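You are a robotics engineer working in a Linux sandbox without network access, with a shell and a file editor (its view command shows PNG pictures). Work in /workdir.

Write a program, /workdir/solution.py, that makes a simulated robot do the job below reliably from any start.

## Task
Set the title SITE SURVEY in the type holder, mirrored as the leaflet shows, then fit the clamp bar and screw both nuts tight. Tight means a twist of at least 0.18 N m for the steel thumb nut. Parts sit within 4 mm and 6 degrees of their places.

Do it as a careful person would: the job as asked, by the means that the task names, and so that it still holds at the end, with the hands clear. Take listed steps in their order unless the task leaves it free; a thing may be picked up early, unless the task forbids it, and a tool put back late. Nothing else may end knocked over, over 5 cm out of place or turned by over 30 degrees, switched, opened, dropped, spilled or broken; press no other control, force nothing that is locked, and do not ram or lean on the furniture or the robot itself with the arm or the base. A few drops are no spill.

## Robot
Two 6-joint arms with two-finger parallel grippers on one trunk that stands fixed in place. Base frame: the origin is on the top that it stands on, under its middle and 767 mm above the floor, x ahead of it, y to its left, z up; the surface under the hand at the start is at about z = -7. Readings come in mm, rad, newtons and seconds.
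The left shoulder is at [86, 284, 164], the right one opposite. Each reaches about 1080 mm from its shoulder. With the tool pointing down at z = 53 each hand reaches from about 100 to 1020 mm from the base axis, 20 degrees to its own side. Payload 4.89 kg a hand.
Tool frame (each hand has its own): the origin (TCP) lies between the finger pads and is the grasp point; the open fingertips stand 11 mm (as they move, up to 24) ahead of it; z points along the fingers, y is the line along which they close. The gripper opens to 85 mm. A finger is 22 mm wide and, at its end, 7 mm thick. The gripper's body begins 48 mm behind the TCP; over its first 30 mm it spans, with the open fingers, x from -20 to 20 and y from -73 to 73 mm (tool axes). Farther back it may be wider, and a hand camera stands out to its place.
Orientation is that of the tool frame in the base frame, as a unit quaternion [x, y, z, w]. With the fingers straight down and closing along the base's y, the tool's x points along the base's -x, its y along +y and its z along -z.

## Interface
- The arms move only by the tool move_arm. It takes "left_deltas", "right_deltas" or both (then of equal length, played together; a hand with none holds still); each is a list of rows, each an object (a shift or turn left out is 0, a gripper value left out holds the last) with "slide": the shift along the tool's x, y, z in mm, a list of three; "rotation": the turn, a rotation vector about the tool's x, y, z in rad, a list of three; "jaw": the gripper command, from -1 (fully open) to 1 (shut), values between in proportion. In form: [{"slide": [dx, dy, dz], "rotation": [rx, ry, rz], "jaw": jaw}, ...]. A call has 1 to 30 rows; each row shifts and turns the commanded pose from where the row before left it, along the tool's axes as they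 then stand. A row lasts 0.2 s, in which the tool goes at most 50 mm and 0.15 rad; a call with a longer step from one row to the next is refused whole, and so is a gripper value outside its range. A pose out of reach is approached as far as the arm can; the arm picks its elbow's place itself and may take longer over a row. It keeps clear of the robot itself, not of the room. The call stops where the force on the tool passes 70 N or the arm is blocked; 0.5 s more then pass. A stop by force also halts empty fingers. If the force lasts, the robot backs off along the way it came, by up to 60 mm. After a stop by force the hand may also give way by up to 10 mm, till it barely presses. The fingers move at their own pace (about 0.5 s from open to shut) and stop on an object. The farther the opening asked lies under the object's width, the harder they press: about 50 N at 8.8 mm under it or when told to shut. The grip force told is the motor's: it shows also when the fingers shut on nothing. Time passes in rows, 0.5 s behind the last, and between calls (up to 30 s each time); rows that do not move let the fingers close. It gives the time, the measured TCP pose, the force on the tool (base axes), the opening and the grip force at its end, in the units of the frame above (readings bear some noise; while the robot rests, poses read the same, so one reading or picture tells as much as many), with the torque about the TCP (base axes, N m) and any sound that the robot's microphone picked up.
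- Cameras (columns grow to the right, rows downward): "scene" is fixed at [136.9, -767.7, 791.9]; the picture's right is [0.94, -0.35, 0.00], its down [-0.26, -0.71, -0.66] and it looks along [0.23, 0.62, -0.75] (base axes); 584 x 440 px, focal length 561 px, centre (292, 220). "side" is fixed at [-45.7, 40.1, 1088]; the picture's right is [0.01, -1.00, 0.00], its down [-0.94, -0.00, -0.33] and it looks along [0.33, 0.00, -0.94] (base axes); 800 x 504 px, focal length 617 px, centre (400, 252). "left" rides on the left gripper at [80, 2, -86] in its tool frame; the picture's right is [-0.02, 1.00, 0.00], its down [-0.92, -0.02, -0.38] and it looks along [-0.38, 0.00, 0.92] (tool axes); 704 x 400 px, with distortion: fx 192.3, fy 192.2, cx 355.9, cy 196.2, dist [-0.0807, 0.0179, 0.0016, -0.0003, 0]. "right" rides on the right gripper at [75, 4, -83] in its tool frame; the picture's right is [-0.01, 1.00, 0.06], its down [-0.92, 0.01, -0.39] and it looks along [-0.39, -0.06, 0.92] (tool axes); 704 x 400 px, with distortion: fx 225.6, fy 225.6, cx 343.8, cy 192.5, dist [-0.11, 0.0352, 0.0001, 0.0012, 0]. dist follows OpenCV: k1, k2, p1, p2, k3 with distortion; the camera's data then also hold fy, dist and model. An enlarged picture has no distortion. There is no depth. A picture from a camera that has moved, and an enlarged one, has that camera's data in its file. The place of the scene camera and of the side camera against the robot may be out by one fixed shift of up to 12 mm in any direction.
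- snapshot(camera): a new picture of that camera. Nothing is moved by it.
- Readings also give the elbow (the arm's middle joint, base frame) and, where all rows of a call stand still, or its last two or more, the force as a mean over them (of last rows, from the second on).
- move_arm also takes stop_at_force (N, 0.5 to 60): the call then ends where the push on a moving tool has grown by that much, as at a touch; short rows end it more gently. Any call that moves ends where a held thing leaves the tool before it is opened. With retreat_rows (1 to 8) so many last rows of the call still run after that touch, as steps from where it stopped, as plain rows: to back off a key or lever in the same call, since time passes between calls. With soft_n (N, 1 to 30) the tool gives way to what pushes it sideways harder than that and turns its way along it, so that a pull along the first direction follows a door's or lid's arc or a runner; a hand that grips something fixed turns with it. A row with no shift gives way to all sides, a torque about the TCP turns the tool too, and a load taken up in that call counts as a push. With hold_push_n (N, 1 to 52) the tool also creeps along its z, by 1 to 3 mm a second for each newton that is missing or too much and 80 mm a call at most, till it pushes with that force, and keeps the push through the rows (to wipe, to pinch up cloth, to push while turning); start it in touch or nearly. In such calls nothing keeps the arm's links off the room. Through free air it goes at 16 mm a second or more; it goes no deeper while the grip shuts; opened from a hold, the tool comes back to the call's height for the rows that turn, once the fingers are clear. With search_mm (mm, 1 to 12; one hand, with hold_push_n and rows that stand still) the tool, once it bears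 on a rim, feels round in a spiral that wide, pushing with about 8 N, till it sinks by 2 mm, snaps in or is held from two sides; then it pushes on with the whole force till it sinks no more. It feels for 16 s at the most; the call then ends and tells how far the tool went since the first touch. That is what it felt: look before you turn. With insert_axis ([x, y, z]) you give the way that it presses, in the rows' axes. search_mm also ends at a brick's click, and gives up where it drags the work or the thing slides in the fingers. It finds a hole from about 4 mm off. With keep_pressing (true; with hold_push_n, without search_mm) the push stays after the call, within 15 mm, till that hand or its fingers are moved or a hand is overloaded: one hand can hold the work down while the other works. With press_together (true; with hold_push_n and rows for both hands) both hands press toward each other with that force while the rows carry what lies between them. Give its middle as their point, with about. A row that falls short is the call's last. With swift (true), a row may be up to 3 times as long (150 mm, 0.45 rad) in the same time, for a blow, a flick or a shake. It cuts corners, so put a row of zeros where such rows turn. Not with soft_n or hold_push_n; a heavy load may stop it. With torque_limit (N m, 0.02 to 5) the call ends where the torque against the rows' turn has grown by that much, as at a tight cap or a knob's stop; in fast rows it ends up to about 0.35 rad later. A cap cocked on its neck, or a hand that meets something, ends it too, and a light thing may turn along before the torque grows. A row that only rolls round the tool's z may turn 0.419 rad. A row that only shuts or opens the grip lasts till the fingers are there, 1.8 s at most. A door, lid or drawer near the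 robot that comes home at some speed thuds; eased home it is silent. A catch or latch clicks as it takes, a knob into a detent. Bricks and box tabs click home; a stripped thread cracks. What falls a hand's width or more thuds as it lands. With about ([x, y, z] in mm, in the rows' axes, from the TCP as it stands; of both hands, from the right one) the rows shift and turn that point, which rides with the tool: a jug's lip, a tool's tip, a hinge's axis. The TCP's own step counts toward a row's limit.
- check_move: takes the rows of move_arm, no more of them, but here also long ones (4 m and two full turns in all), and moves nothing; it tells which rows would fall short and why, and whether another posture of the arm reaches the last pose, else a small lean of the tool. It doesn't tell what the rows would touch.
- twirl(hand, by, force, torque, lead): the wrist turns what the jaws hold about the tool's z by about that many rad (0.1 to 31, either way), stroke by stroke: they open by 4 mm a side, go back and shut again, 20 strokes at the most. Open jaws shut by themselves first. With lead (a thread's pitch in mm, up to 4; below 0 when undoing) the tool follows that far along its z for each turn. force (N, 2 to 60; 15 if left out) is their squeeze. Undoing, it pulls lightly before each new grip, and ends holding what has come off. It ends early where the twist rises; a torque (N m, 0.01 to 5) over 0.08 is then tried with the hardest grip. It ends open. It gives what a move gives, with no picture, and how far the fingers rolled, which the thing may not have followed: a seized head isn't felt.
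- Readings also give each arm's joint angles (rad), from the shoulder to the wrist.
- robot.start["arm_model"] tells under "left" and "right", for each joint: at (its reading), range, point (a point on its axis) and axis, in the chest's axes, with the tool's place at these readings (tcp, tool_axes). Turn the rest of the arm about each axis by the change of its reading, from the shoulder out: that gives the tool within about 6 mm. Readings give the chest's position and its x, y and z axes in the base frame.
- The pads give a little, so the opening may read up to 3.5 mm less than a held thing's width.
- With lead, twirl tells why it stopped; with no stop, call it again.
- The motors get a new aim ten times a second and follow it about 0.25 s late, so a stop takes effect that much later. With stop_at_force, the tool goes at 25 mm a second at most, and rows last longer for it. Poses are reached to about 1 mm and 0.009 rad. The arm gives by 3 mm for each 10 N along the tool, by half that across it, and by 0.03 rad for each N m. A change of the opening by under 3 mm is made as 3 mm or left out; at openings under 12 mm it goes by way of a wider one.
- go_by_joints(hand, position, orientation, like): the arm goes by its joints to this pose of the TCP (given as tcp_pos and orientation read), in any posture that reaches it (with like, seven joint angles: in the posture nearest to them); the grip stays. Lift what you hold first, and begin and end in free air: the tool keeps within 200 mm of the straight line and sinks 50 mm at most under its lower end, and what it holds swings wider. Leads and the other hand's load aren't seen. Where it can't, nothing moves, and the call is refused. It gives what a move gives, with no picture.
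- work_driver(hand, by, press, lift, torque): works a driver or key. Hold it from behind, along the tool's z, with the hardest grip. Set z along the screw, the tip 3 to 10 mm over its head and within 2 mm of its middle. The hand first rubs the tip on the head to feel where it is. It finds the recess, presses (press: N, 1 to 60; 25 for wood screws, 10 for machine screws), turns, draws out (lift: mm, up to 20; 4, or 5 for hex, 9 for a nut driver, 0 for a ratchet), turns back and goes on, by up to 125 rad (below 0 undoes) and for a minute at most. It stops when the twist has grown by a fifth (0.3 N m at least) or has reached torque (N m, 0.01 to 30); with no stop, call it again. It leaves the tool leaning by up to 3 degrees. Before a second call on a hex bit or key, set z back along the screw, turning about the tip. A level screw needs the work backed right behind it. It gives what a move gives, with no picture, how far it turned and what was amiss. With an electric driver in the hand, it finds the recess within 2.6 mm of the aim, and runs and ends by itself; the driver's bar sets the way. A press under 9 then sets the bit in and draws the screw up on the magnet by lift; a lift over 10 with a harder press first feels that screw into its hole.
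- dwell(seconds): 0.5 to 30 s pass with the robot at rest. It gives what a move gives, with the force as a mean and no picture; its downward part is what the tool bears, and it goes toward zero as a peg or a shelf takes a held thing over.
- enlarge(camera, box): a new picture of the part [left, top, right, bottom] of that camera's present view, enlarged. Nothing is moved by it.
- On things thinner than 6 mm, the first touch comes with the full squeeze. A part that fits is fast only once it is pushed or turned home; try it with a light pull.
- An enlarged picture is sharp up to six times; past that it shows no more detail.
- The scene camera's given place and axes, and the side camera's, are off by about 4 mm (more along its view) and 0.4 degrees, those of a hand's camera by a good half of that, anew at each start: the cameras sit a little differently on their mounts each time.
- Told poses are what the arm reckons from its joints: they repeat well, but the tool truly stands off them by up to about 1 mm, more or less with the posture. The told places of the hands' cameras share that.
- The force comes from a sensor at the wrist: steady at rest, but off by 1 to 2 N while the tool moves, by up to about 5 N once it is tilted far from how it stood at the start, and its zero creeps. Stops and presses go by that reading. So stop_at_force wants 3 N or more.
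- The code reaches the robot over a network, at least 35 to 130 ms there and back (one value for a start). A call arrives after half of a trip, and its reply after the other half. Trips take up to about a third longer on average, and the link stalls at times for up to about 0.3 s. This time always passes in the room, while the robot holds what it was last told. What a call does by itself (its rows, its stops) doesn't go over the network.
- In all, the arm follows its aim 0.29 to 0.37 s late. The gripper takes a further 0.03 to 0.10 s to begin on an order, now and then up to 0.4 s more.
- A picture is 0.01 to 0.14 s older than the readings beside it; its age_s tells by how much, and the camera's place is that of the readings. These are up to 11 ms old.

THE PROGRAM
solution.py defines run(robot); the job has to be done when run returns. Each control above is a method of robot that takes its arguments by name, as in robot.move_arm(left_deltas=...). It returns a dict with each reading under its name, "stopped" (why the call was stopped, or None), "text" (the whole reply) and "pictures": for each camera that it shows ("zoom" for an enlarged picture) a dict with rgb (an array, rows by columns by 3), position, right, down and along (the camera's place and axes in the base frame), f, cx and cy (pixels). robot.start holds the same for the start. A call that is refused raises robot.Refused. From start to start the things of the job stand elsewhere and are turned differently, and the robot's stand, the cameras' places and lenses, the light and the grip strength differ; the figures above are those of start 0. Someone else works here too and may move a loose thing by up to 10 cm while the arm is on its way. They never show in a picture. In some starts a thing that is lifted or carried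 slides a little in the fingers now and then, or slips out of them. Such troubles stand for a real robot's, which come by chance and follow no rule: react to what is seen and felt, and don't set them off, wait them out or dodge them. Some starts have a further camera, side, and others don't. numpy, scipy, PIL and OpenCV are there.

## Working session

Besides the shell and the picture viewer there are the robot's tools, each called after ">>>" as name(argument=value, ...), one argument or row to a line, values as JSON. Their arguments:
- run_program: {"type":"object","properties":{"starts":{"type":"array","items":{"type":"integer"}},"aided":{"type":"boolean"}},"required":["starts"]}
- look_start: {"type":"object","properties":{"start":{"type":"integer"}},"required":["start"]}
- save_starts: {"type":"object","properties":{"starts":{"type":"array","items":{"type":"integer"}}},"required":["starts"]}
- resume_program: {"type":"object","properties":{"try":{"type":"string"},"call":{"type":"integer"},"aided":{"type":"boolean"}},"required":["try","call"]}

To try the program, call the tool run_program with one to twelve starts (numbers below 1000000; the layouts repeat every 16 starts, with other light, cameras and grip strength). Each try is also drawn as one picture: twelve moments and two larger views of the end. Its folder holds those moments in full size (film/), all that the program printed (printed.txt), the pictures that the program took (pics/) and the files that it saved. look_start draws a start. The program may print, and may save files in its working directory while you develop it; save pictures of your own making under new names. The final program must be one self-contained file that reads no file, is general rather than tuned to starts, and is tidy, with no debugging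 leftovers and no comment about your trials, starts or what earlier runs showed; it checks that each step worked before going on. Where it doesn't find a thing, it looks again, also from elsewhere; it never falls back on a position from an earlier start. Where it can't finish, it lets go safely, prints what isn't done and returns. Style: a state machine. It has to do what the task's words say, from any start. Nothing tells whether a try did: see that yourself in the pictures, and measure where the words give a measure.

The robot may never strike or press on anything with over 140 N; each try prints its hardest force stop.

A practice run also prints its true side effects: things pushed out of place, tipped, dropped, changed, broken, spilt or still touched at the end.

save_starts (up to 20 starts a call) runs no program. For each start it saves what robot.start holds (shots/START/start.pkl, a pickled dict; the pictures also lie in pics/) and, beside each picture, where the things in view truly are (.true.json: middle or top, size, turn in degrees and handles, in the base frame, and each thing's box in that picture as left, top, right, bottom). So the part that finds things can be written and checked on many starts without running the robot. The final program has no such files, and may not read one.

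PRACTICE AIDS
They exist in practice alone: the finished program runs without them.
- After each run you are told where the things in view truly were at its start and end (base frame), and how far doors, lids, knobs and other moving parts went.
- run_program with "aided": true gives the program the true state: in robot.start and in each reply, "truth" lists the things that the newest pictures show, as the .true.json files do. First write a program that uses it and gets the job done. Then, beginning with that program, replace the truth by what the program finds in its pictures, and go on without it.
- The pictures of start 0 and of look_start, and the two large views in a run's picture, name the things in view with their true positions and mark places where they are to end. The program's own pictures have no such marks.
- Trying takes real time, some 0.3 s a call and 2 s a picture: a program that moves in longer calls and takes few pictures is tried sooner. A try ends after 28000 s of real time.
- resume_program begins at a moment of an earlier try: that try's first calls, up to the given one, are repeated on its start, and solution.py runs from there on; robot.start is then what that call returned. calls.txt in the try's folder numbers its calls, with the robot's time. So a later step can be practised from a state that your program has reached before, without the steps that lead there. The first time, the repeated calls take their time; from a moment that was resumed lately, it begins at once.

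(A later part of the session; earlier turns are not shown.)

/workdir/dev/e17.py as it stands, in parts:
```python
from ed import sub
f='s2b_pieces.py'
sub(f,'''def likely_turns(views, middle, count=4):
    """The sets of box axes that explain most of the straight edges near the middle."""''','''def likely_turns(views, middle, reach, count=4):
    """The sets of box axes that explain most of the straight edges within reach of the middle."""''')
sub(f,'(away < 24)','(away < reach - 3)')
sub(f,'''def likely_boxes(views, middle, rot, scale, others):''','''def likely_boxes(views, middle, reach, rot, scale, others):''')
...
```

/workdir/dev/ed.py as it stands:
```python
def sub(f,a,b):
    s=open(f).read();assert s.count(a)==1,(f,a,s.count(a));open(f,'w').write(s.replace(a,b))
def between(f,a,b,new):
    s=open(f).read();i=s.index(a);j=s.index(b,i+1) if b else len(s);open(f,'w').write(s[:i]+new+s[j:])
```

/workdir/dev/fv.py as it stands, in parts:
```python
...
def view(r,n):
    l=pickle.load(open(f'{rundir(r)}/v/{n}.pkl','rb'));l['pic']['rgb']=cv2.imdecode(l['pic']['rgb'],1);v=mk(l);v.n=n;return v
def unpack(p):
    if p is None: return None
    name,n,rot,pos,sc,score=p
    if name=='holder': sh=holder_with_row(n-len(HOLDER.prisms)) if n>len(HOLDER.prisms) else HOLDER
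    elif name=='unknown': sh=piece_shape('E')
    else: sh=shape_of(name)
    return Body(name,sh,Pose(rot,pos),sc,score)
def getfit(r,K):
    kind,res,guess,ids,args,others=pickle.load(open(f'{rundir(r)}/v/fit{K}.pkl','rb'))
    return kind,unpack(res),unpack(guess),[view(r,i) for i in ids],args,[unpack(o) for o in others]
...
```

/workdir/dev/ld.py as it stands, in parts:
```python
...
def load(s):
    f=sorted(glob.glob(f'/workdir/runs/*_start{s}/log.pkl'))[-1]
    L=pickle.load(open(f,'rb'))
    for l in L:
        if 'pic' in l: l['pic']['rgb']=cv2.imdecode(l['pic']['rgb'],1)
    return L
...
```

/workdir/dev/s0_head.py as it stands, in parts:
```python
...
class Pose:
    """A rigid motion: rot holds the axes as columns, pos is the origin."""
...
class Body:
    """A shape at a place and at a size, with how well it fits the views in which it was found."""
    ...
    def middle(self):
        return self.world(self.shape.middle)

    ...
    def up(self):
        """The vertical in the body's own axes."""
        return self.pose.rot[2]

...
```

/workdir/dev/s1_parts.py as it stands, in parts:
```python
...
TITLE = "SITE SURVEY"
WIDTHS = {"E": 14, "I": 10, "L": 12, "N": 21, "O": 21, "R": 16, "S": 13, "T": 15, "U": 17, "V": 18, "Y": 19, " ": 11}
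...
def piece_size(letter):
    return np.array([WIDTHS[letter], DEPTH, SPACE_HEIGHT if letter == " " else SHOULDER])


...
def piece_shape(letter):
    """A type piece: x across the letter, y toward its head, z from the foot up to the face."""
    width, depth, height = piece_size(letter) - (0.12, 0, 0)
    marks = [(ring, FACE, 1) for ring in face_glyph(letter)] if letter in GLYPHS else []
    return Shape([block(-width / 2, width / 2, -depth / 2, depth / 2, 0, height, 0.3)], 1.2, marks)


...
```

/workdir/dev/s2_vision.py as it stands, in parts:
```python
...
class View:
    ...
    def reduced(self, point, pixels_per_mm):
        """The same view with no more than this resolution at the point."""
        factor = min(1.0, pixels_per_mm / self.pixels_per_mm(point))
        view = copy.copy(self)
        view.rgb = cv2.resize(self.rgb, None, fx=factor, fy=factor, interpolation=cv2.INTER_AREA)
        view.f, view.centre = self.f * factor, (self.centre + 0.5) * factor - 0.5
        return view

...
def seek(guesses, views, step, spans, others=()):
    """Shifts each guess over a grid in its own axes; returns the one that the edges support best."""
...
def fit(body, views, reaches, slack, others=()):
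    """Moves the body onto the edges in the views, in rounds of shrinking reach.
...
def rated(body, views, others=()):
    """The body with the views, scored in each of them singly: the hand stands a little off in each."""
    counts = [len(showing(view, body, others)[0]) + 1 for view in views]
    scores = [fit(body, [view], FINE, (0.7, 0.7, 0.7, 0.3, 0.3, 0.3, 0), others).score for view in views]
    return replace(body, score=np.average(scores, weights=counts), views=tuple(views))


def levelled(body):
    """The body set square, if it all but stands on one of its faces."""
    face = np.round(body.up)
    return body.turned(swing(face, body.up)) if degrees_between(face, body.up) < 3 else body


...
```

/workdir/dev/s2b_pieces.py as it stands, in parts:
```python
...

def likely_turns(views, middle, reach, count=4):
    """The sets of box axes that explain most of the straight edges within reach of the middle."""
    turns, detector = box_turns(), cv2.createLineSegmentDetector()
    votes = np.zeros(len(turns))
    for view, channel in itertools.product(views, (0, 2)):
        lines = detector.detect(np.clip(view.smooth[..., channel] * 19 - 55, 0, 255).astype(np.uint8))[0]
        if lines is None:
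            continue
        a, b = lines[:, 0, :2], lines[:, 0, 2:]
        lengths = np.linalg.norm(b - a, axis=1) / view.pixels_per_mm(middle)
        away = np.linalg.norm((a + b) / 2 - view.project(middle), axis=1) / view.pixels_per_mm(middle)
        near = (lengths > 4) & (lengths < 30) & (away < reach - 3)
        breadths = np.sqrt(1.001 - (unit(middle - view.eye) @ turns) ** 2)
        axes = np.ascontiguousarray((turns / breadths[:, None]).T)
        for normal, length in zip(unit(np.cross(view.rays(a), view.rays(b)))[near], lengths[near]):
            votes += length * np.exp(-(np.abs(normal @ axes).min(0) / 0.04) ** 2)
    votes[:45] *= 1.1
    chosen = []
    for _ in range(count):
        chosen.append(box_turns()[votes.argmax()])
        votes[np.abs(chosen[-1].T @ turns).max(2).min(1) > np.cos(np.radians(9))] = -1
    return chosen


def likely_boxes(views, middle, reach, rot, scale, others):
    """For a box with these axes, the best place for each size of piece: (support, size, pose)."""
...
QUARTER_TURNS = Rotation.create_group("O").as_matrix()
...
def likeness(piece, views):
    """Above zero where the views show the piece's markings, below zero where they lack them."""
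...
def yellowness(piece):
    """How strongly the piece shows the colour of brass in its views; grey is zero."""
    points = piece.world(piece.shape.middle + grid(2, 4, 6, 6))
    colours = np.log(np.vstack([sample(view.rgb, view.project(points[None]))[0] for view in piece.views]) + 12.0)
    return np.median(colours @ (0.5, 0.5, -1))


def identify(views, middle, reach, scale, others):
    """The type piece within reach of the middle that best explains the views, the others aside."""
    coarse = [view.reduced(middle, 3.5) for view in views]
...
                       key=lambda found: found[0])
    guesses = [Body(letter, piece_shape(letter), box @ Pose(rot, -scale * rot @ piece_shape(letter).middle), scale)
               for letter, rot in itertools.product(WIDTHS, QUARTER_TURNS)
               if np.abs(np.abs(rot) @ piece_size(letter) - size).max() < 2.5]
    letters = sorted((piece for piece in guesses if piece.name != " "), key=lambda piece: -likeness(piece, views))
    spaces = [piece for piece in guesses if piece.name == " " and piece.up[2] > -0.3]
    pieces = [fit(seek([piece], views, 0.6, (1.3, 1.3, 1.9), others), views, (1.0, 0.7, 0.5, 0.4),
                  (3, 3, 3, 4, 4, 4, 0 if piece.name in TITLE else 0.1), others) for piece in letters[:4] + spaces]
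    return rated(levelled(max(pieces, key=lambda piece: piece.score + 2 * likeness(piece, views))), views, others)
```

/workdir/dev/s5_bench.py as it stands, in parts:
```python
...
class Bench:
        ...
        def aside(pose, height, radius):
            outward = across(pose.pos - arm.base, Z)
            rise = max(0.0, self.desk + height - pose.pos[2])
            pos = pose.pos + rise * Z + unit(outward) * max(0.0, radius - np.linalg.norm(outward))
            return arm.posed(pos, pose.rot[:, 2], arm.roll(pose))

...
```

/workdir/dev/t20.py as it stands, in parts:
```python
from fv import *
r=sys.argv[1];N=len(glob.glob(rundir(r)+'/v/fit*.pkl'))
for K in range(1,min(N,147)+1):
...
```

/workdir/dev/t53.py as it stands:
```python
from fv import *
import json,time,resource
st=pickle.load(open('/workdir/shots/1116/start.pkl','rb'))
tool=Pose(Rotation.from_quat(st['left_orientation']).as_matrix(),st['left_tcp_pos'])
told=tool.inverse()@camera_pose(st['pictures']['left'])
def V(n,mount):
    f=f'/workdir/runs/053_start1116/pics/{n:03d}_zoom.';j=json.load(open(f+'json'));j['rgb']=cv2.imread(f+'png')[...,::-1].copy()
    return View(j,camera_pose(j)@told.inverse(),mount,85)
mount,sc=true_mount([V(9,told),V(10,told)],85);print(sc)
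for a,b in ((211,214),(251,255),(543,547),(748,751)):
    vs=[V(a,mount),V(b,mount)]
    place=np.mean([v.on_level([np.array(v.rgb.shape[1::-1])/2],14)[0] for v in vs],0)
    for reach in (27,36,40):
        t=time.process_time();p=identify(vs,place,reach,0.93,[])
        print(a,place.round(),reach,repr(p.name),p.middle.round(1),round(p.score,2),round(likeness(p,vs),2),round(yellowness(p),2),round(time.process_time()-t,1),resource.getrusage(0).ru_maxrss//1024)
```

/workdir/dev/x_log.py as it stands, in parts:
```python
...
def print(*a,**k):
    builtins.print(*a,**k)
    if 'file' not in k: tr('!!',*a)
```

```bash
cd /workdir/dev; cat > e18.py <<'E'
from ed import sub
f='s2b_pieces.py'
sub(f,'''def likely_turns(views, middle, reach, count=4):
    """The sets of box axes that explain most of the straight edges within reach of the middle."""''','''def likely_turns(views, middle, count=4):
    """The sets of box axes that explain most of the straight edges near the middle."""''')
sub(f,'(away < reach - 3)','(away < 24)')
sub(f,'''def identify(views, middle, reach, scale, others):
    """The type piece within reach of the middle that best explains the views, the others aside."""
    coarse = [view.reduced(middle, 3.5) for view in views]
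    turns = likely_turns([view.reduced(middle, 6) for view in views], middle, reach)
    _, size, box = max((found for rot in turns for found in likely_boxes(coarse, middle, reach, rot, scale, others)),
                       key=lambda found: found[0])
''','''def best_box(views, middle, reach, scale, others):
    """The size and the pose of the box that the views show most clearly within reach of the middle."""
    coarse = [view.reduced(middle, 3.5) for view in views]
    turns = likely_turns([view.reduced(middle, 6) for view in views], middle)
    return max((found for rot in turns for found in likely_boxes(coarse, middle, reach, rot, scale, others)),
               key=lambda found: found[0])[1:]


def identify(views, middle, scale, others):
    """The type piece that best explains the views of this place, the others aside.

    A box at the rim of the search may be cut short there, so it is sought again around its own middle.
    """
    size, box = best_box(views, middle, 27, scale, others)
    if np.linalg.norm(box.pos - middle) > 10:
        size, box = best_box(views, box.pos, 22, scale, others)
''')
E
python3 e18.py; cat > t54.py <<'E'
from fv import *
n=far=0
for d in sorted(glob.glob('/workdir/runs/03[058]_*'))[int(sys.argv[1])::2]:
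    r=d.split('/')[-1]
    for f in glob.glob(d+'/v/fit*.pkl'):
        rec=pickle.load(open(f,'rb'))
        if rec[0]!='identify': continue
        n+=1;old=unpack(rec[1]);m,s=rec[4]
        if np.linalg.norm(old.middle-m)<8.5: continue
        far+=1;K=int(f.split('fit')[-1][:-4])
        _,old,_,vs,_,others=getfit(r,K)
        new=identify(vs,m,s,others);lo,ln=likeness(old,vs),likeness(new,vs)
        same=new.name==old.name and np.linalg.norm(new.middle-old.middle)<1 and abs(new.score-old.score)<.05
        if max(old.score,new.score)>0.55 or max(lo,ln)>0.03:
            print('SAME' if same else 'DIFF',r,K,len(vs),'d%.0f'%np.linalg.norm(old.middle-m),repr(old.name),old.middle.round(),'%.2f %.2f'%(old.score,lo),'->',repr(new.name),new.middle.round(),'%.2f %.2f y%.2f'%(new.score,ln,yellowness(new)),flush=True)
print('n',n,'far',far)
E
sed -i 's/for reach in (27,36,40):/for reach in (27,):/; s/identify(vs,place,reach,0.93/identify(vs,place,0.93/' t53.py
export OMP_NUM_THREADS=1 OPENBLAS_NUM_THREADS=1; python3 t53.py; (python3 t54.py 0 > /tmp/a0.txt &  python3 t54.py 1 > /tmp/a1.txt; wait); grep -c SAME /tmp/a0.txt /tmp/a1.txt; grep -hv SAME /tmp/a0.txt /tmp/a1.txt
```

```text
1.0
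211 [257. 271.  14.] 27 'T' [278.1 271.2  15.7] 0.99 0.39 0.57 0.8 155
251 [259. 270.  14.] 27 'T' [278.2 271.1  15.6] 0.99 0.41 0.57 0.8 180
543 [262. 269.  14.] 27 'T' [278.  271.1  15.9] 0.98 0.4 0.56 0.8 183
748 [260. 270.  14.] 27 'T' [278.3 271.1  15.5] 0.98 0.42 0.53 0.8 183
/tmp/a0.txt:70
/tmp/a1.txt:84
DIFF 030_start1026 91 2 d21 'Y' [388. 167.  14.] 0.00 -0.09 -> 'O' [389. 166.  14.] 0.77 0.28 y0.56
DIFF 030_start1043 42 2 d24 ' ' [470.   9. -15.] 0.92 0.00 -> 'N' [475.  13. -18.] 0.55 0.00 y-0.07
DIFF 035_start1073 140 2 d28 ' ' [347. 362.  27.] 0.62 0.00 -> 'V' [342. 378.  12.] 1.00 0.04 y0.41
DIFF 035_start1073 141 3 d21 ' ' [343. 374.  13.] 0.75 0.00 -> 'V' [342. 378.  13.] 1.00 0.15 y0.33
DIFF 035_start1075 14 3 d11 'I' [265. 309.  -6.] 0.46 0.05 -> 'I' [266. 304.  -8.] 0.43 0.08 y0.67
DIFF 035_start1081 21 2 d17 ' ' [203. 349.   6.] 0.65 0.00 -> 'Y' [207. 353.  16.] 0.97 0.47 y0.52
DIFF 035_start1081 27 3 d22 'T' [233. 410.  16.] 0.91 0.32 -> 'T' [233. 410.  15.] 0.98 0.33 y0.60
DIFF 035_start1083 18 2 d33 ' ' [244. 156.  -3.] 0.50 0.00 -> ' ' [241. 159.  -5.] 0.55 0.00 y0.36
DIFF 038_start1076 105 2 d34 ' ' [453. 405.  25.] 0.26 0.00 -> ' ' [451. 425.  19.] 0.67 0.00 y1.16
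DIFF 038_start1076 137 2 d23 ' ' [337. 143.   5.] 0.41 0.00 -> 'Y' [341. 158.   8.] 0.68 -0.08 y0.92
DIFF 038_start1079 96 2 d30 ' ' [ 251. -343.    4.] 0.37 0.00 -> 'I' [ 256. -350.    5.] 0.66 0.00 y0.52
DIFF 038_start1079 16 2 d27 'U' [447.  13.  29.] 0.58 -0.06 -> 'Y' [447.  13.  32.] 0.56 -0.06 y0.07
DIFF 038_start1079 100 2 d17 'I' [ 256. -343.   -8.] 0.39 0.16 -> 'I' [ 256. -347.   -8.] 0.40 0.13 y0.67
DIFF 038_start1084 38 2 d24 'S' [293. 183.  15.] 0.63 0.24 -> 'S' [294. 186.  14.] 0.95 0.48 y0.44
DIFF 038_start1084 25 2 d16 'O' [438. 144.  17.] 0.68 0.24 -> 'O' [438. 144.  17.] 0.85 0.16 y0.52
DIFF 038_start1087 21 2 d12 'N' [469. 365.  18.] 0.85 0.37 -> 'Y' [469. 366.  16.] 0.75 -0.09 y0.38
DIFF 038_start1098 47 2 d25 ' ' [ 305. -100.   -2.] 0.65 0.00 -> 'I' [ 302. -104.    3.] 0.98 -0.05 y2.26
n 421 far 97
DIFF 030_start1049 61 2 d19 ' ' [ 372. -100.   11.] 0.65 0.00 -> 'I' [ 376. -101.    4.] 0.98 0.08 y1.97
DIFF 030_start1049 14 2 d19 'R' [ 201. -275.   10.] 0.60 -0.22 -> 'E' [ 202. -271.   10.] 0.98 0.28 y0.72
DIFF 030_start1051 74 2 d15 'I' [ 500. -323.   -7.] 0.50 0.14 -> 'S' [ 501. -317.  -14.] 0.63 -0.10 y0.56
DIFF 030_start1054 30 2 d14 'N' [337. 311.   7.] 0.83 0.37 -> 'N' [337. 311.   7.] 0.91 0.37 y0.59
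DIFF 030_start1054 21 2 d14 'O' [353. 163.   7.] 0.58 0.24 -> 'R' [352. 161.  10.] 0.68 -0.04 y0.39
DIFF 035_start1074 24 2 d19 'Y' [324. 197.  12.] 0.76 -0.10 -> 'Y' [325. 198.  12.] 0.99 0.40 y0.27
DIFF 035_start1078 28 2 d17 ' ' [ 438. -343.   -5.] 0.42 0.00 -> 'I' [ 432. -345.   -7.] 0.45 0.04 y0.43
DIFF 035_start1078 48 2 d15 'R' [424.  15.  26.] 0.51 -0.10 -> 'T' [433.  17.  31.] 0.56 -0.05 y0.03
DIFF 035_start1078 26 2 d30 ' ' [ 419. -324.   25.] 0.34 0.00 -> ' ' [ 432. -326.   29.] 0.70 0.00 y0.44
DIFF 038_start1086 125 2 d26 'I' [371. 115. -11.] 0.34 0.00 -> 'E' [369. 126.  -4.] 0.68 0.00 y0.89
DIFF 038_start1086 25 2 d16 'I' [180. 297.   1.] 0.62 0.09 -> 'U' [183. 295.   8.] 0.95 0.34 y0.67
DIFF 038_start1086 103 2 d25 ' ' [436.  10.  17.] 0.46 0.00 -> ' ' [442.  -3.   7.] 0.56 0.00 y1.28
DIFF 038_start1090 116 2 d22 ' ' [ 352. -110.   26.] 0.67 0.00 -> ' ' [ 355. -111.   31.] 0.63 0.00 y0.51
DIFF 038_start1090 117 3 d15 ' ' [ 355. -111.   30.] 0.66 0.00 -> ' ' [ 355. -111.   31.] 0.65 0.00 y0.49
DIFF 038_start1101 144 2 d14 'I' [ 484. -329.    4.] 0.47 0.15 -> 'I' [ 479. -319.   -6.] 0.52 0.10 y0.64
DIFF 038_start1101 121 2 d16 'I' [ 481. -318.   -3.] 0.44 0.10 -> 'I' [ 478. -321.  -13.] 0.51 0.06 y0.62
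DIFF 038_start1101 13 3 d14 ' ' [ 483. -317.   -1.] 0.54 0.00 -> 'I' [ 483. -317.   -2.] 0.44 0.05 y0.62
DIFF 038_start1101 143 2 d13 ' ' [428.  89.  24.] 0.52 0.00 -> ' ' [428.  89.  12.] 0.68 0.00 y0.04
DIFF 038_start1101 177 2 d21 'I' [ 482. -314.   -6.] 0.45 0.03 -> 'I' [ 487. -318.  -10.] 0.57 0.06 y0.57
DIFF 038_start1101 113 2 d20 ' ' [ 485. -324.    9.] 0.40 0.00 -> 'I' [ 481. -322.   -1.] 0.51 0.08 y0.60
DIFF 038_start1101 160 2 d12 ' ' [ 483. -312.   10.] 0.61 0.00 -> 'R' [ 481. -314.   15.] 0.47 -0.01 y0.54
DIFF 038_start1101 28 2 d11 'Y' [403. 380.  14.] 0.77 -0.15 -> 'N' [402. 380.  15.] 0.86 0.41 y0.43
DIFF 038_start1101 110 3 d10 'O' [402. 379.  16.] 0.59 -0.13 -> 'N' [403. 380.  14.] 0.99 0.34 y0.60
DIFF 038_start1101 182 2 d15 ' ' [ 339. -355.   -1.] 0.46 0.00 -> 'I' [ 341. -345.  -14.] 0.53 0.05 y0.63
DIFF 038_start1101 109 2 d18 'V' [401. 379.  17.] 0.62 -0.09 -> 'N' [403. 380.  14.] 0.97 0.37 y0.41
DIFF 038_start1101 180 2 d20 'O' [424. 229.  19.] 0.73 0.10 -> 'O' [426. 232.  14.] 0.99 0.37 y0.40
DIFF 038_start1101 145 2 d14 'I' [ 481. -318.    0.] 0.57 0.12 -> 'I' [ 485. -313.   -6.] 0.50 0.09 y0.56
DIFF 038_start1101 105 2 d22 'L' [ 344. -358.   28.] 0.49 0.06 -> 'L' [ 345. -357.   25.] 0.42 0.06 y0.59
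DIFF 038_start1101 140 2 d20 'O' [424. 229.  20.] 0.74 0.07 -> 'O' [426. 232.  15.] 0.99 0.41 y0.40
DIFF 038_start1101 101 2 d13 'I' [ 481. -318.    0.] 0.53 0.11 -> 'I' [ 485. -313.   -6.] 0.53 0.09 y0.56
DIFF 038_start1101 152 2 d20 'O' [424. 232.  17.] 0.63 0.32 -> 'O' [426. 232.  15.] 1.00 0.39 y0.56
DIFF 038_start1101 183 2 d16 ' ' [420.  82.  22.] 0.58 0.00 -> 'L' [428.  88.  12.] 0.69 -0.04 y0.04
DIFF 038_start1101 141 3 d12 'O' [426. 232.  15.] 0.99 0.40 -> 'N' [427. 233.  17.] 0.51 -0.12 y0.34
DIFF 038_start1101 147 2 d21 'E' [ 247. -188.   -4.] 0.62 -0.08 -> 'L' [ 246. -188.   -4.] 0.59 -0.05 y0.54
DIFF 038_start1101 148 3 d12 ' ' [ 246. -186.   -6.] 0.66 0.00 -> ' ' [ 247. -185.   -5.] 0.61 0.00 y0.31
n 573 far 178
```

```bash
cd /workdir; cmp solution.py dev/solution_053.txt && echo same; wc -l solution.py; ls dev | head -100
```

```text
same
2207 solution.py
base0.py
boxes.pkl
build.sh
cache_sv0.pkl
cache_sv13.pkl
cache_sv15.pkl
cache_sv2.pkl
cache_sv21.pkl
cache_sv26.pkl
cache_sv29.pkl
cache_sv3.pkl
cache_sv6.pkl
cache_sv8.pkl
collect.py
e1.py
e10.py
e11.py
e12.py
e13.py
e14.py
e15.py
e16.py
e17.py
e18.py
e2.py
e3.py
e4.py
e5.py
e6.py
e7.py
e8.py
e9.py
ed.py
endv.py
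fit0.py
fix0_left.pkl
fix0_right.pkl
fv.py
glyph.txt
glyphs.pkl
glyphs2.pkl
ld.py
lib.py
lint.py
map_016_start3.pkl
map_017_start12.pkl
map_017_start13.pkl
map_017_start15.pkl
map_017_start2.pkl
map_017_start26.pkl
map_017_start6.pkl
map_017_start8.pkl
map_017_start9.pkl
map_018_start12.pkl
map_018_start13.pkl
map_018_start26.pkl
map_018_start9.pkl
map_019_start0.pkl
map_019_start1.pkl
map_019_start11.pkl
map_019_start12.pkl
map_019_start25.pkl
map_019_start4.pkl
map_019_start5.pkl
map_019_start7.pkl
meas_holder.py
mont.py
moved.py
s0_head.py
s1_parts.py
s2_vision.py
s2b_pieces.py
s2c_survey.py
s3_arm.py
s4_plan.py
s5_bench.py
s6_job.py
solution_022.py
solution_053.txt
sv.py
t1.py
t10.py
t11.py
t12.py
t13.py
t14.py
t15.py
t16.py
t17.py
t18.py
t19.py
t2.py
t20.py
t21.py
t22.py
t23.py
t24.py
t25.py
t26.py
t27.py
```

```bash
cd /workdir/dev; grep -n "def best_box" -A60 s2b_pieces.py; grep -n "def identify" -A90 s2b_pieces.py
```

```text
116:def best_box(views, middle, reach, scale, others):
117-    """The size and the pose of the box that the views show most clearly within reach of the middle."""
118-    coarse = [view.reduced(middle, 3.5) for view in views]
119-    turns = likely_turns([view.reduced(middle, 6) for view in views], middle)
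120-    return max((found for rot in turns for found in likely_boxes(coarse, middle, reach, rot, scale, others)),
121-               key=lambda found: found[0])[1:]
122-
123-
124-def identify(views, middle, scale, others):
125-    """The type piece that best explains the views of this place, the others aside.
126-
127-    A box at the rim of the search may be cut short there, so it is sought again around its own middle.
128-    """
129-    size, box = best_box(views, middle, 27, scale, others)
130-    if np.linalg.norm(box.pos - middle) > 10:
131-        size, box = best_box(views, box.pos, 22, scale, others)
132-    guesses = [Body(letter, piece_shape(letter), box @ Pose(rot, -scale * rot @ piece_shape(letter).middle), scale)
133-               for letter, rot in itertools.product(WIDTHS, QUARTER_TURNS)
134-               if np.abs(np.abs(rot) @ piece_size(letter) - size).max() < 2.5]
135-    letters = sorted((piece for piece in guesses if piece.name != " "), key=lambda piece: -likeness(piece, views))
136-    spaces = [piece for piece in guesses if piece.name == " " and piece.up[2] > -0.3]
137-    pieces = [fit(seek([piece], views, 0.6, (1.3, 1.3, 1.9), others), views, (1.0, 0.7, 0.5, 0.4),
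138-                  (3, 3, 3, 4, 4, 4, 0 if piece.name in TITLE else 0.1), others) for piece in letters[:4] + spaces]
139-    return rated(levelled(max(pieces, key=lambda piece: piece.score + 2 * likeness(piece, views))), views, others)
124:def identify(views, middle, scale, others):
125-    """The type piece that best explains the views of this place, the others aside.
126-
127-    A box at the rim of the search may be cut short there, so it is sought again around its own middle.
128-    """
129-    size, box = best_box(views, middle, 27, scale, others)
130-    if np.linalg.norm(box.pos - middle) > 10:
131-        size, box = best_box(views, box.pos, 22, scale, others)
132-    guesses = [Body(letter, piece_shape(letter), box @ Pose(rot, -scale * rot @ piece_shape(letter).middle), scale)
133-               for letter, rot in itertools.product(WIDTHS, QUARTER_TURNS)
134-               if np.abs(np.abs(rot) @ piece_size(letter) - size).max() < 2.5]
135-    letters = sorted((piece for piece in guesses if piece.name != " "), key=lambda piece: -likeness(piece, views))
136-    spaces = [piece for piece in guesses if piece.name == " " and piece.up[2] > -0.3]
137-    pieces = [fit(seek([piece], views, 0.6, (1.3, 1.3, 1.9), others), views, (1.0, 0.7, 0.5, 0.4),
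138-                  (3, 3, 3, 4, 4, 4, 0 if piece.name in TITLE else 0.1), others) for piece in letters[:4] + spaces]
139-    return rated(levelled(max(pieces, key=lambda piece: piece.score + 2 * likeness(piece, views))), views, others)
```

```bash
cd /workdir/dev; cat t53.py; echo ------; cat t54.py; echo -----; cat ed.py; cat build.sh; sed -n 1,116p s2b_pieces.py; nproc
```

```text
from fv import *
import json,time,resource
st=pickle.load(open('/workdir/shots/1116/start.pkl','rb'))
tool=Pose(Rotation.from_quat(st['left_orientation']).as_matrix(),st['left_tcp_pos'])
told=tool.inverse()@camera_pose(st['pictures']['left'])
def V(n,mount):
    f=f'/workdir/runs/053_start1116/pics/{n:03d}_zoom.';j=json.load(open(f+'json'));j['rgb']=cv2.imread(f+'png')[...,::-1].copy()
    return View(j,camera_pose(j)@told.inverse(),mount,85)
mount,sc=true_mount([V(9,told),V(10,told)],85);print(sc)
for a,b in ((211,214),(251,255),(543,547),(748,751)):
    vs=[V(a,mount),V(b,mount)]
    place=np.mean([v.on_level([np.array(v.rgb.shape[1::-1])/2],14)[0] for v in vs],0)
    for reach in (27,):
        t=time.process_time();p=identify(vs,place,0.93,[])
        print(a,place.round(),reach,repr(p.name),p.middle.round(1),round(p.score,2),round(likeness(p,vs),2),round(yellowness(p),2),round(time.process_time()-t,1),resource.getrusage(0).ru_maxrss//1024)
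------
from fv import *
n=far=0
for d in sorted(glob.glob('/workdir/runs/03[058]_*'))[int(sys.argv[1])::2]:
    r=d.split('/')[-1]
    for f in glob.glob(d+'/v/fit*.pkl'):
        rec=pickle.load(open(f,'rb'))
        if rec[0]!='identify': continue
        n+=1;old=unpack(rec[1]);m,s=rec[4]
        if np.linalg.norm(old.middle-m)<8.5: continue
        far+=1;K=int(f.split('fit')[-1][:-4])
        _,old,_,vs,_,others=getfit(r,K)
        new=identify(vs,m,s,others);lo,ln=likeness(old,vs),likeness(new,vs)
        same=new.name==old.name and np.linalg.norm(new.middle-old.middle)<1 and abs(new.score-old.score)<.05
        if max(old.score,new.score)>0.55 or max(lo,ln)>0.03:
            print('SAME' if same else 'DIFF',r,K,len(vs),'d%.0f'%np.linalg.norm(old.middle-m),repr(old.name),old.middle.round(),'%.2f %.2f'%(old.score,lo),'->',repr(new.name),new.middle.round(),'%.2f %.2f y%.2f'%(new.score,ln,yellowness(new)),flush=True)
print('n',n,'far',far)
-----
def sub(f,a,b):
    s=open(f).read();assert s.count(a)==1,(f,a,s.count(a));open(f,'w').write(s.replace(a,b))
def between(f,a,b,new):
    s=open(f).read();i=s.index(a);j=s.index(b,i+1) if b else len(s);open(f,'w').write(s[:i]+new+s[j:])
#!/bin/bash
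cd /workdir/dev; cat s[0-9]*_*.py "$@" > ../solution.py

# ---------------------------------------------------------------- telling the type pieces


@lru_cache(None)
def box_turns():
    """A grid of all the ways that a box can stand, the level ones first."""
    leans = grid(4.0, 44, 44)
    leans = leans[np.argsort(np.linalg.norm(leans, axis=1))][:400]
    leans = from_rotvec(np.radians(at_height(leans, 0)))
    return (leans[:, None] @ np.array([turn(Z, yaw) for yaw in range(0, 90, 2)])).reshape(-1, 3, 3)


def likely_turns(views, middle, count=4):
    """The sets of box axes that explain most of the straight edges near the middle."""
    turns, detector = box_turns(), cv2.createLineSegmentDetector()
    votes = np.zeros(len(turns))
    for view, channel in itertools.product(views, (0, 2)):
        lines = detector.detect(np.clip(view.smooth[..., channel] * 19 - 55, 0, 255).astype(np.uint8))[0]
        if lines is None:
            continue
        a, b = lines[:, 0, :2], lines[:, 0, 2:]
        lengths = np.linalg.norm(b - a, axis=1) / view.pixels_per_mm(middle)
        away = np.linalg.norm((a + b) / 2 - view.project(middle), axis=1) / view.pixels_per_mm(middle)
        near = (lengths > 4) & (lengths < 30) & (away < 24)
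        breadths = np.sqrt(1.001 - (unit(middle - view.eye) @ turns) ** 2)
        axes = np.ascontiguousarray((turns / breadths[:, None]).T)
        for normal, length in zip(unit(np.cross(view.rays(a), view.rays(b)))[near], lengths[near]):
            votes += length * np.exp(-(np.abs(normal @ axes).min(0) / 0.04) ** 2)
    votes[:45] *= 1.1
    chosen = []
    for _ in range(count):
        chosen.append(box_turns()[votes.argmax()])
        votes[np.abs(chosen[-1].T @ turns).max(2).min(1) > np.cos(np.radians(9))] = -1
    return chosen


def likely_boxes(views, middle, reach, rot, scale, others):
    """For a box with these axes, the best place for each size of piece: (support, size, pose)."""
    side = 2 * reach + 1
    frame = Pose(rot, middle)
    voxels = frame(grid(1.0, reach, reach, reach) * scale)
    free = np.ones((side, side, side), np.float32)
    for other, (layer, points) in itertools.product(others, zip(free, np.split(voxels, side))):
        layer.flat[other.distance(points) < 0.5] = 0
    sums, counts = {}, {}
    for view in views:
        pixels, eye = view.project(voxels.reshape(-1, side, 3)), frame.inverse()(view.eye)
        for axis in range(3):
            running = (view.edge_support(pixels, rot[:, axis]).reshape(free.shape) * free).cumsum(axis, np.float32)
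            a, b = (axis + 1) % 3, (axis + 2) % 3
            for i, j in itertools.product((0, 1), repeat=2):
                if eye[a] * (2 * i - 1) > 12 or eye[b] * (2 * j - 1) > 12:
                    sums[axis, i, j] = sums.get((axis, i, j), 0) + running
                    counts[axis, i, j] = counts.get((axis, i, j), 0) + 1
    boxes = []
    for narrow, width in itertools.product(range(3), range(10, 22)):
        size = np.full(3, 21)
        size[narrow] = width
        total, length = 0, 0
        for (axis, i, j), running in sums.items():
            for end, sign in ((0, -1), (1, 1)):
                corner = np.roll([end, i, j], axis) * size
                total = total + sign * running[tuple(slice(c, c + side - s) for c, s in zip(corner, size))]
            length += counts[axis, i, j] * size[axis]
        corner = np.array(np.unravel_index(total.argmax(), total.shape))
        boxes.append((total.max() / length, size, Pose(rot, frame((corner + size / 2 - reach) * scale))))
    return boxes


QUARTER_TURNS = Rotation.create_group("O").as_matrix()


@lru_cache(None)
def markings(letter):
    """The bright letter on the face and the small dark ones on two sides.

    Each is given as an image, the points of a somewhat larger patch around it, and its normal.
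    """
    if letter == " ":
        return []
    small = glyph(letter, 0.34 * (WIDTHS[letter] - 2.25), 5.3)
    places = [(face_glyph(letter), 0.3, 1, Pose(pos=FACE * Z))]
    places += [(small, 0.12, -1, Pose(turn(Z, yaw)) @ Pose(turn(X, 90), (0, -DEPTH / 2, 15.6))) for yaw in (0, 180)]
    result = []
    for rings, pitch, sign, pose in places:
        half = ((rings[0].max(0) + 0.9) / pitch).astype(int)
        image = np.zeros(2 * half[::-1] + 1, np.uint8)
        cv2.fillPoly(image, [np.int32((ring / pitch + half) * 16) for ring in rings], 255, cv2.LINE_AA, 4)
        x, y = np.meshgrid(*(np.arange(-n, n + 1) * pitch for n in half + int(1.5 / pitch)))
        patch = pose(np.dstack([x, y, 0 * x]))
        result.append((sign * cv2.GaussianBlur(np.float32(image), (0, 0), 0.8), patch, pose.rot[:, 2]))
    return result


def likeness(piece, views):
    """Above zero where the views show the piece's markings, below zero where they lack them."""
    total = 0.0
    for (image, patch, normal), view in itertools.product(markings(piece.name), views):
        facing = unit(piece.local(view.eye) - patch[0, 0]) @ normal
        if facing > 0.2:
            seen = sample(view.smooth, view.project(piece.world(patch))).sum(2)
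            _, match, _, (x, y) = cv2.minMaxLoc(cv2.matchTemplate(seen, image, cv2.TM_CCOEFF_NORMED))
            contrast = seen[y:y + image.shape[0], x:x + image.shape[1]].std()
            total += facing * (match * min(1.0, contrast) - 0.5)
    return total / len(views)


def yellowness(piece):
    """How strongly the piece shows the colour of brass in its views; grey is zero."""
    points = piece.world(piece.shape.middle + grid(2, 4, 6, 6))
    colours = np.log(np.vstack([sample(view.rgb, view.project(points[None]))[0] for view in piece.views]) + 12.0)
    return np.median(colours @ (0.5, 0.5, -1))


def best_box(views, middle, reach, scale, others):
2
```

```bash
cd /workdir/dev; cat > e19.py <<'EOF'
from ed import *
between('s2b_pieces.py','def identify(',None,'''def pieces_in(box, size, views, scale, others):
    """The likeliest type pieces that fill this box, each fitted to the views."""
    guesses = [Body(letter, piece_shape(letter), box @ Pose(rot, -scale * rot @ piece_shape(letter).middle), scale)
               for letter, rot in itertools.product(WIDTHS, QUARTER_TURNS)
               if np.abs(np.abs(rot) @ piece_size(letter) - size).max() < 2.5]
    letters = sorted((piece for piece in guesses if piece.name != " "), key=lambda piece: -likeness(piece, views))
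    spaces = [piece for piece in guesses if piece.name == " " and piece.up[2] > -0.3]
    return [fit(seek([piece], views, 0.6, (1.3, 1.3, 1.9), others), views, (1.0, 0.7, 0.5, 0.4),
                (3, 3, 3, 4, 4, 4, 0 if piece.name in TITLE else 0.1), others) for piece in letters[:4] + spaces]


def identify(views, middle, scale, others):
    """The type piece that best explains the views of this place, the others aside.

    A box at the rim of the search may be cut short there, so it is also sought around its own middle.
    """
    size, box = best_box(views, middle, 27, scale, others)
    pieces = pieces_in(box, size, views, scale, others)
    if np.linalg.norm(box.pos - middle) > 10:
        size, box = best_box(views, box.pos, 22, scale, others)
        pieces += pieces_in(box, size, views, scale, others)
    return rated(levelled(max(pieces, key=lambda piece: piece.score + 2 * likeness(piece, views))), views, others)
''' + TAIL) if False else None
EOF
sed -n 139,200p s2b_pieces.py
```

```text
    return rated(levelled(max(pieces, key=lambda piece: piece.score + 2 * likeness(piece, views))), views, others)
```

```bash
cd /workdir/dev; sed -i "s/''' + TAIL) if False else None/''')/" e19.py; python3 e19.py; tail -32 s2b_pieces.py; head -20 fv.py
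```

```text
def best_box(views, middle, reach, scale, others):
    """The size and the pose of the box that the views show most clearly within reach of the middle."""
    coarse = [view.reduced(middle, 3.5) for view in views]
    turns = likely_turns([view.reduced(middle, 6) for view in views], middle)
    return max((found for rot in turns for found in likely_boxes(coarse, middle, reach, rot, scale, others)),
               key=lambda found: found[0])[1:]


def pieces_in(box, size, views, scale, others):
    """The likeliest type pieces that fill this box, each fitted to the views."""
    guesses = [Body(letter, piece_shape(letter), box @ Pose(rot, -scale * rot @ piece_shape(letter).middle), scale)
               for letter, rot in itertools.product(WIDTHS, QUARTER_TURNS)
               if np.abs(np.abs(rot) @ piece_size(letter) - size).max() < 2.5]
    letters = sorted((piece for piece in guesses if piece.name != " "), key=lambda piece: -likeness(piece, views))
    spaces = [piece for piece in guesses if piece.name == " " and piece.up[2] > -0.3]
    return [fit(seek([piece], views, 0.6, (1.3, 1.3, 1.9), others), views, (1.0, 0.7, 0.5, 0.4),
                (3, 3, 3, 4, 4, 4, 0 if piece.name in TITLE else 0.1), others) for piece in letters[:4] + spaces]


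def identify(views, middle, scale, others):
    """The type piece that best explains the views of this place, the others aside.

    A box at the rim of the search may be cut short there, so it is also sought around its own middle.
    """
    size, box = best_box(views, middle, 27, scale, others)
    pieces = pieces_in(box, size, views, scale, others)
    if np.linalg.norm(box.pos - middle) > 10:
        size, box = best_box(views, box.pos, 22, scale, others)
        pieces += pieces_in(box, size, views, scale, others)
    return rated(levelled(max(pieces, key=lambda piece: piece.score + 2 * likeness(piece, views))), views, others)
"""viewer: python3 fv.py run K [K..]  (fits)   or  vN (views)"""
from lib import *
import sys
def rundir(r): return sorted(glob.glob(f'/workdir/runs/{r}*'))[0] if '_' not in r else f'/workdir/runs/{r}'
def view(r,n):
    l=pickle.load(open(f'{rundir(r)}/v/{n}.pkl','rb'));l['pic']['rgb']=cv2.imdecode(l['pic']['rgb'],1);v=mk(l);v.n=n;return v
def unpack(p):
    if p is None: return None
    name,n,rot,pos,sc,score=p
    if name=='holder': sh=holder_with_row(n-len(HOLDER.prisms)) if n>len(HOLDER.prisms) else HOLDER
    elif name=='unknown': sh=piece_shape('E')
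    else: sh=shape_of(name)
    return Body(name,sh,Pose(rot,pos),sc,score)
def getfit(r,K):
    kind,res,guess,ids,args,others=pickle.load(open(f'{rundir(r)}/v/fit{K}.pkl','rb'))
    return kind,unpack(res),unpack(guess),[view(r,i) for i in ids],args,[unpack(o) for o in others]
def crop(v,bs,others,size=420,half=None,dots=True):
    b=bs[0];P=v.project(b.corners);c=np.clip((P.min(0)+P.max(0))/2,0,v.rgb.shape[1::-1]);h=np.ptp(P,axis=0).max()*.75
    if half: h=half*v.pixels_per_mm(b.middle)
    if h>v.rgb.shape[0]*.7:
```

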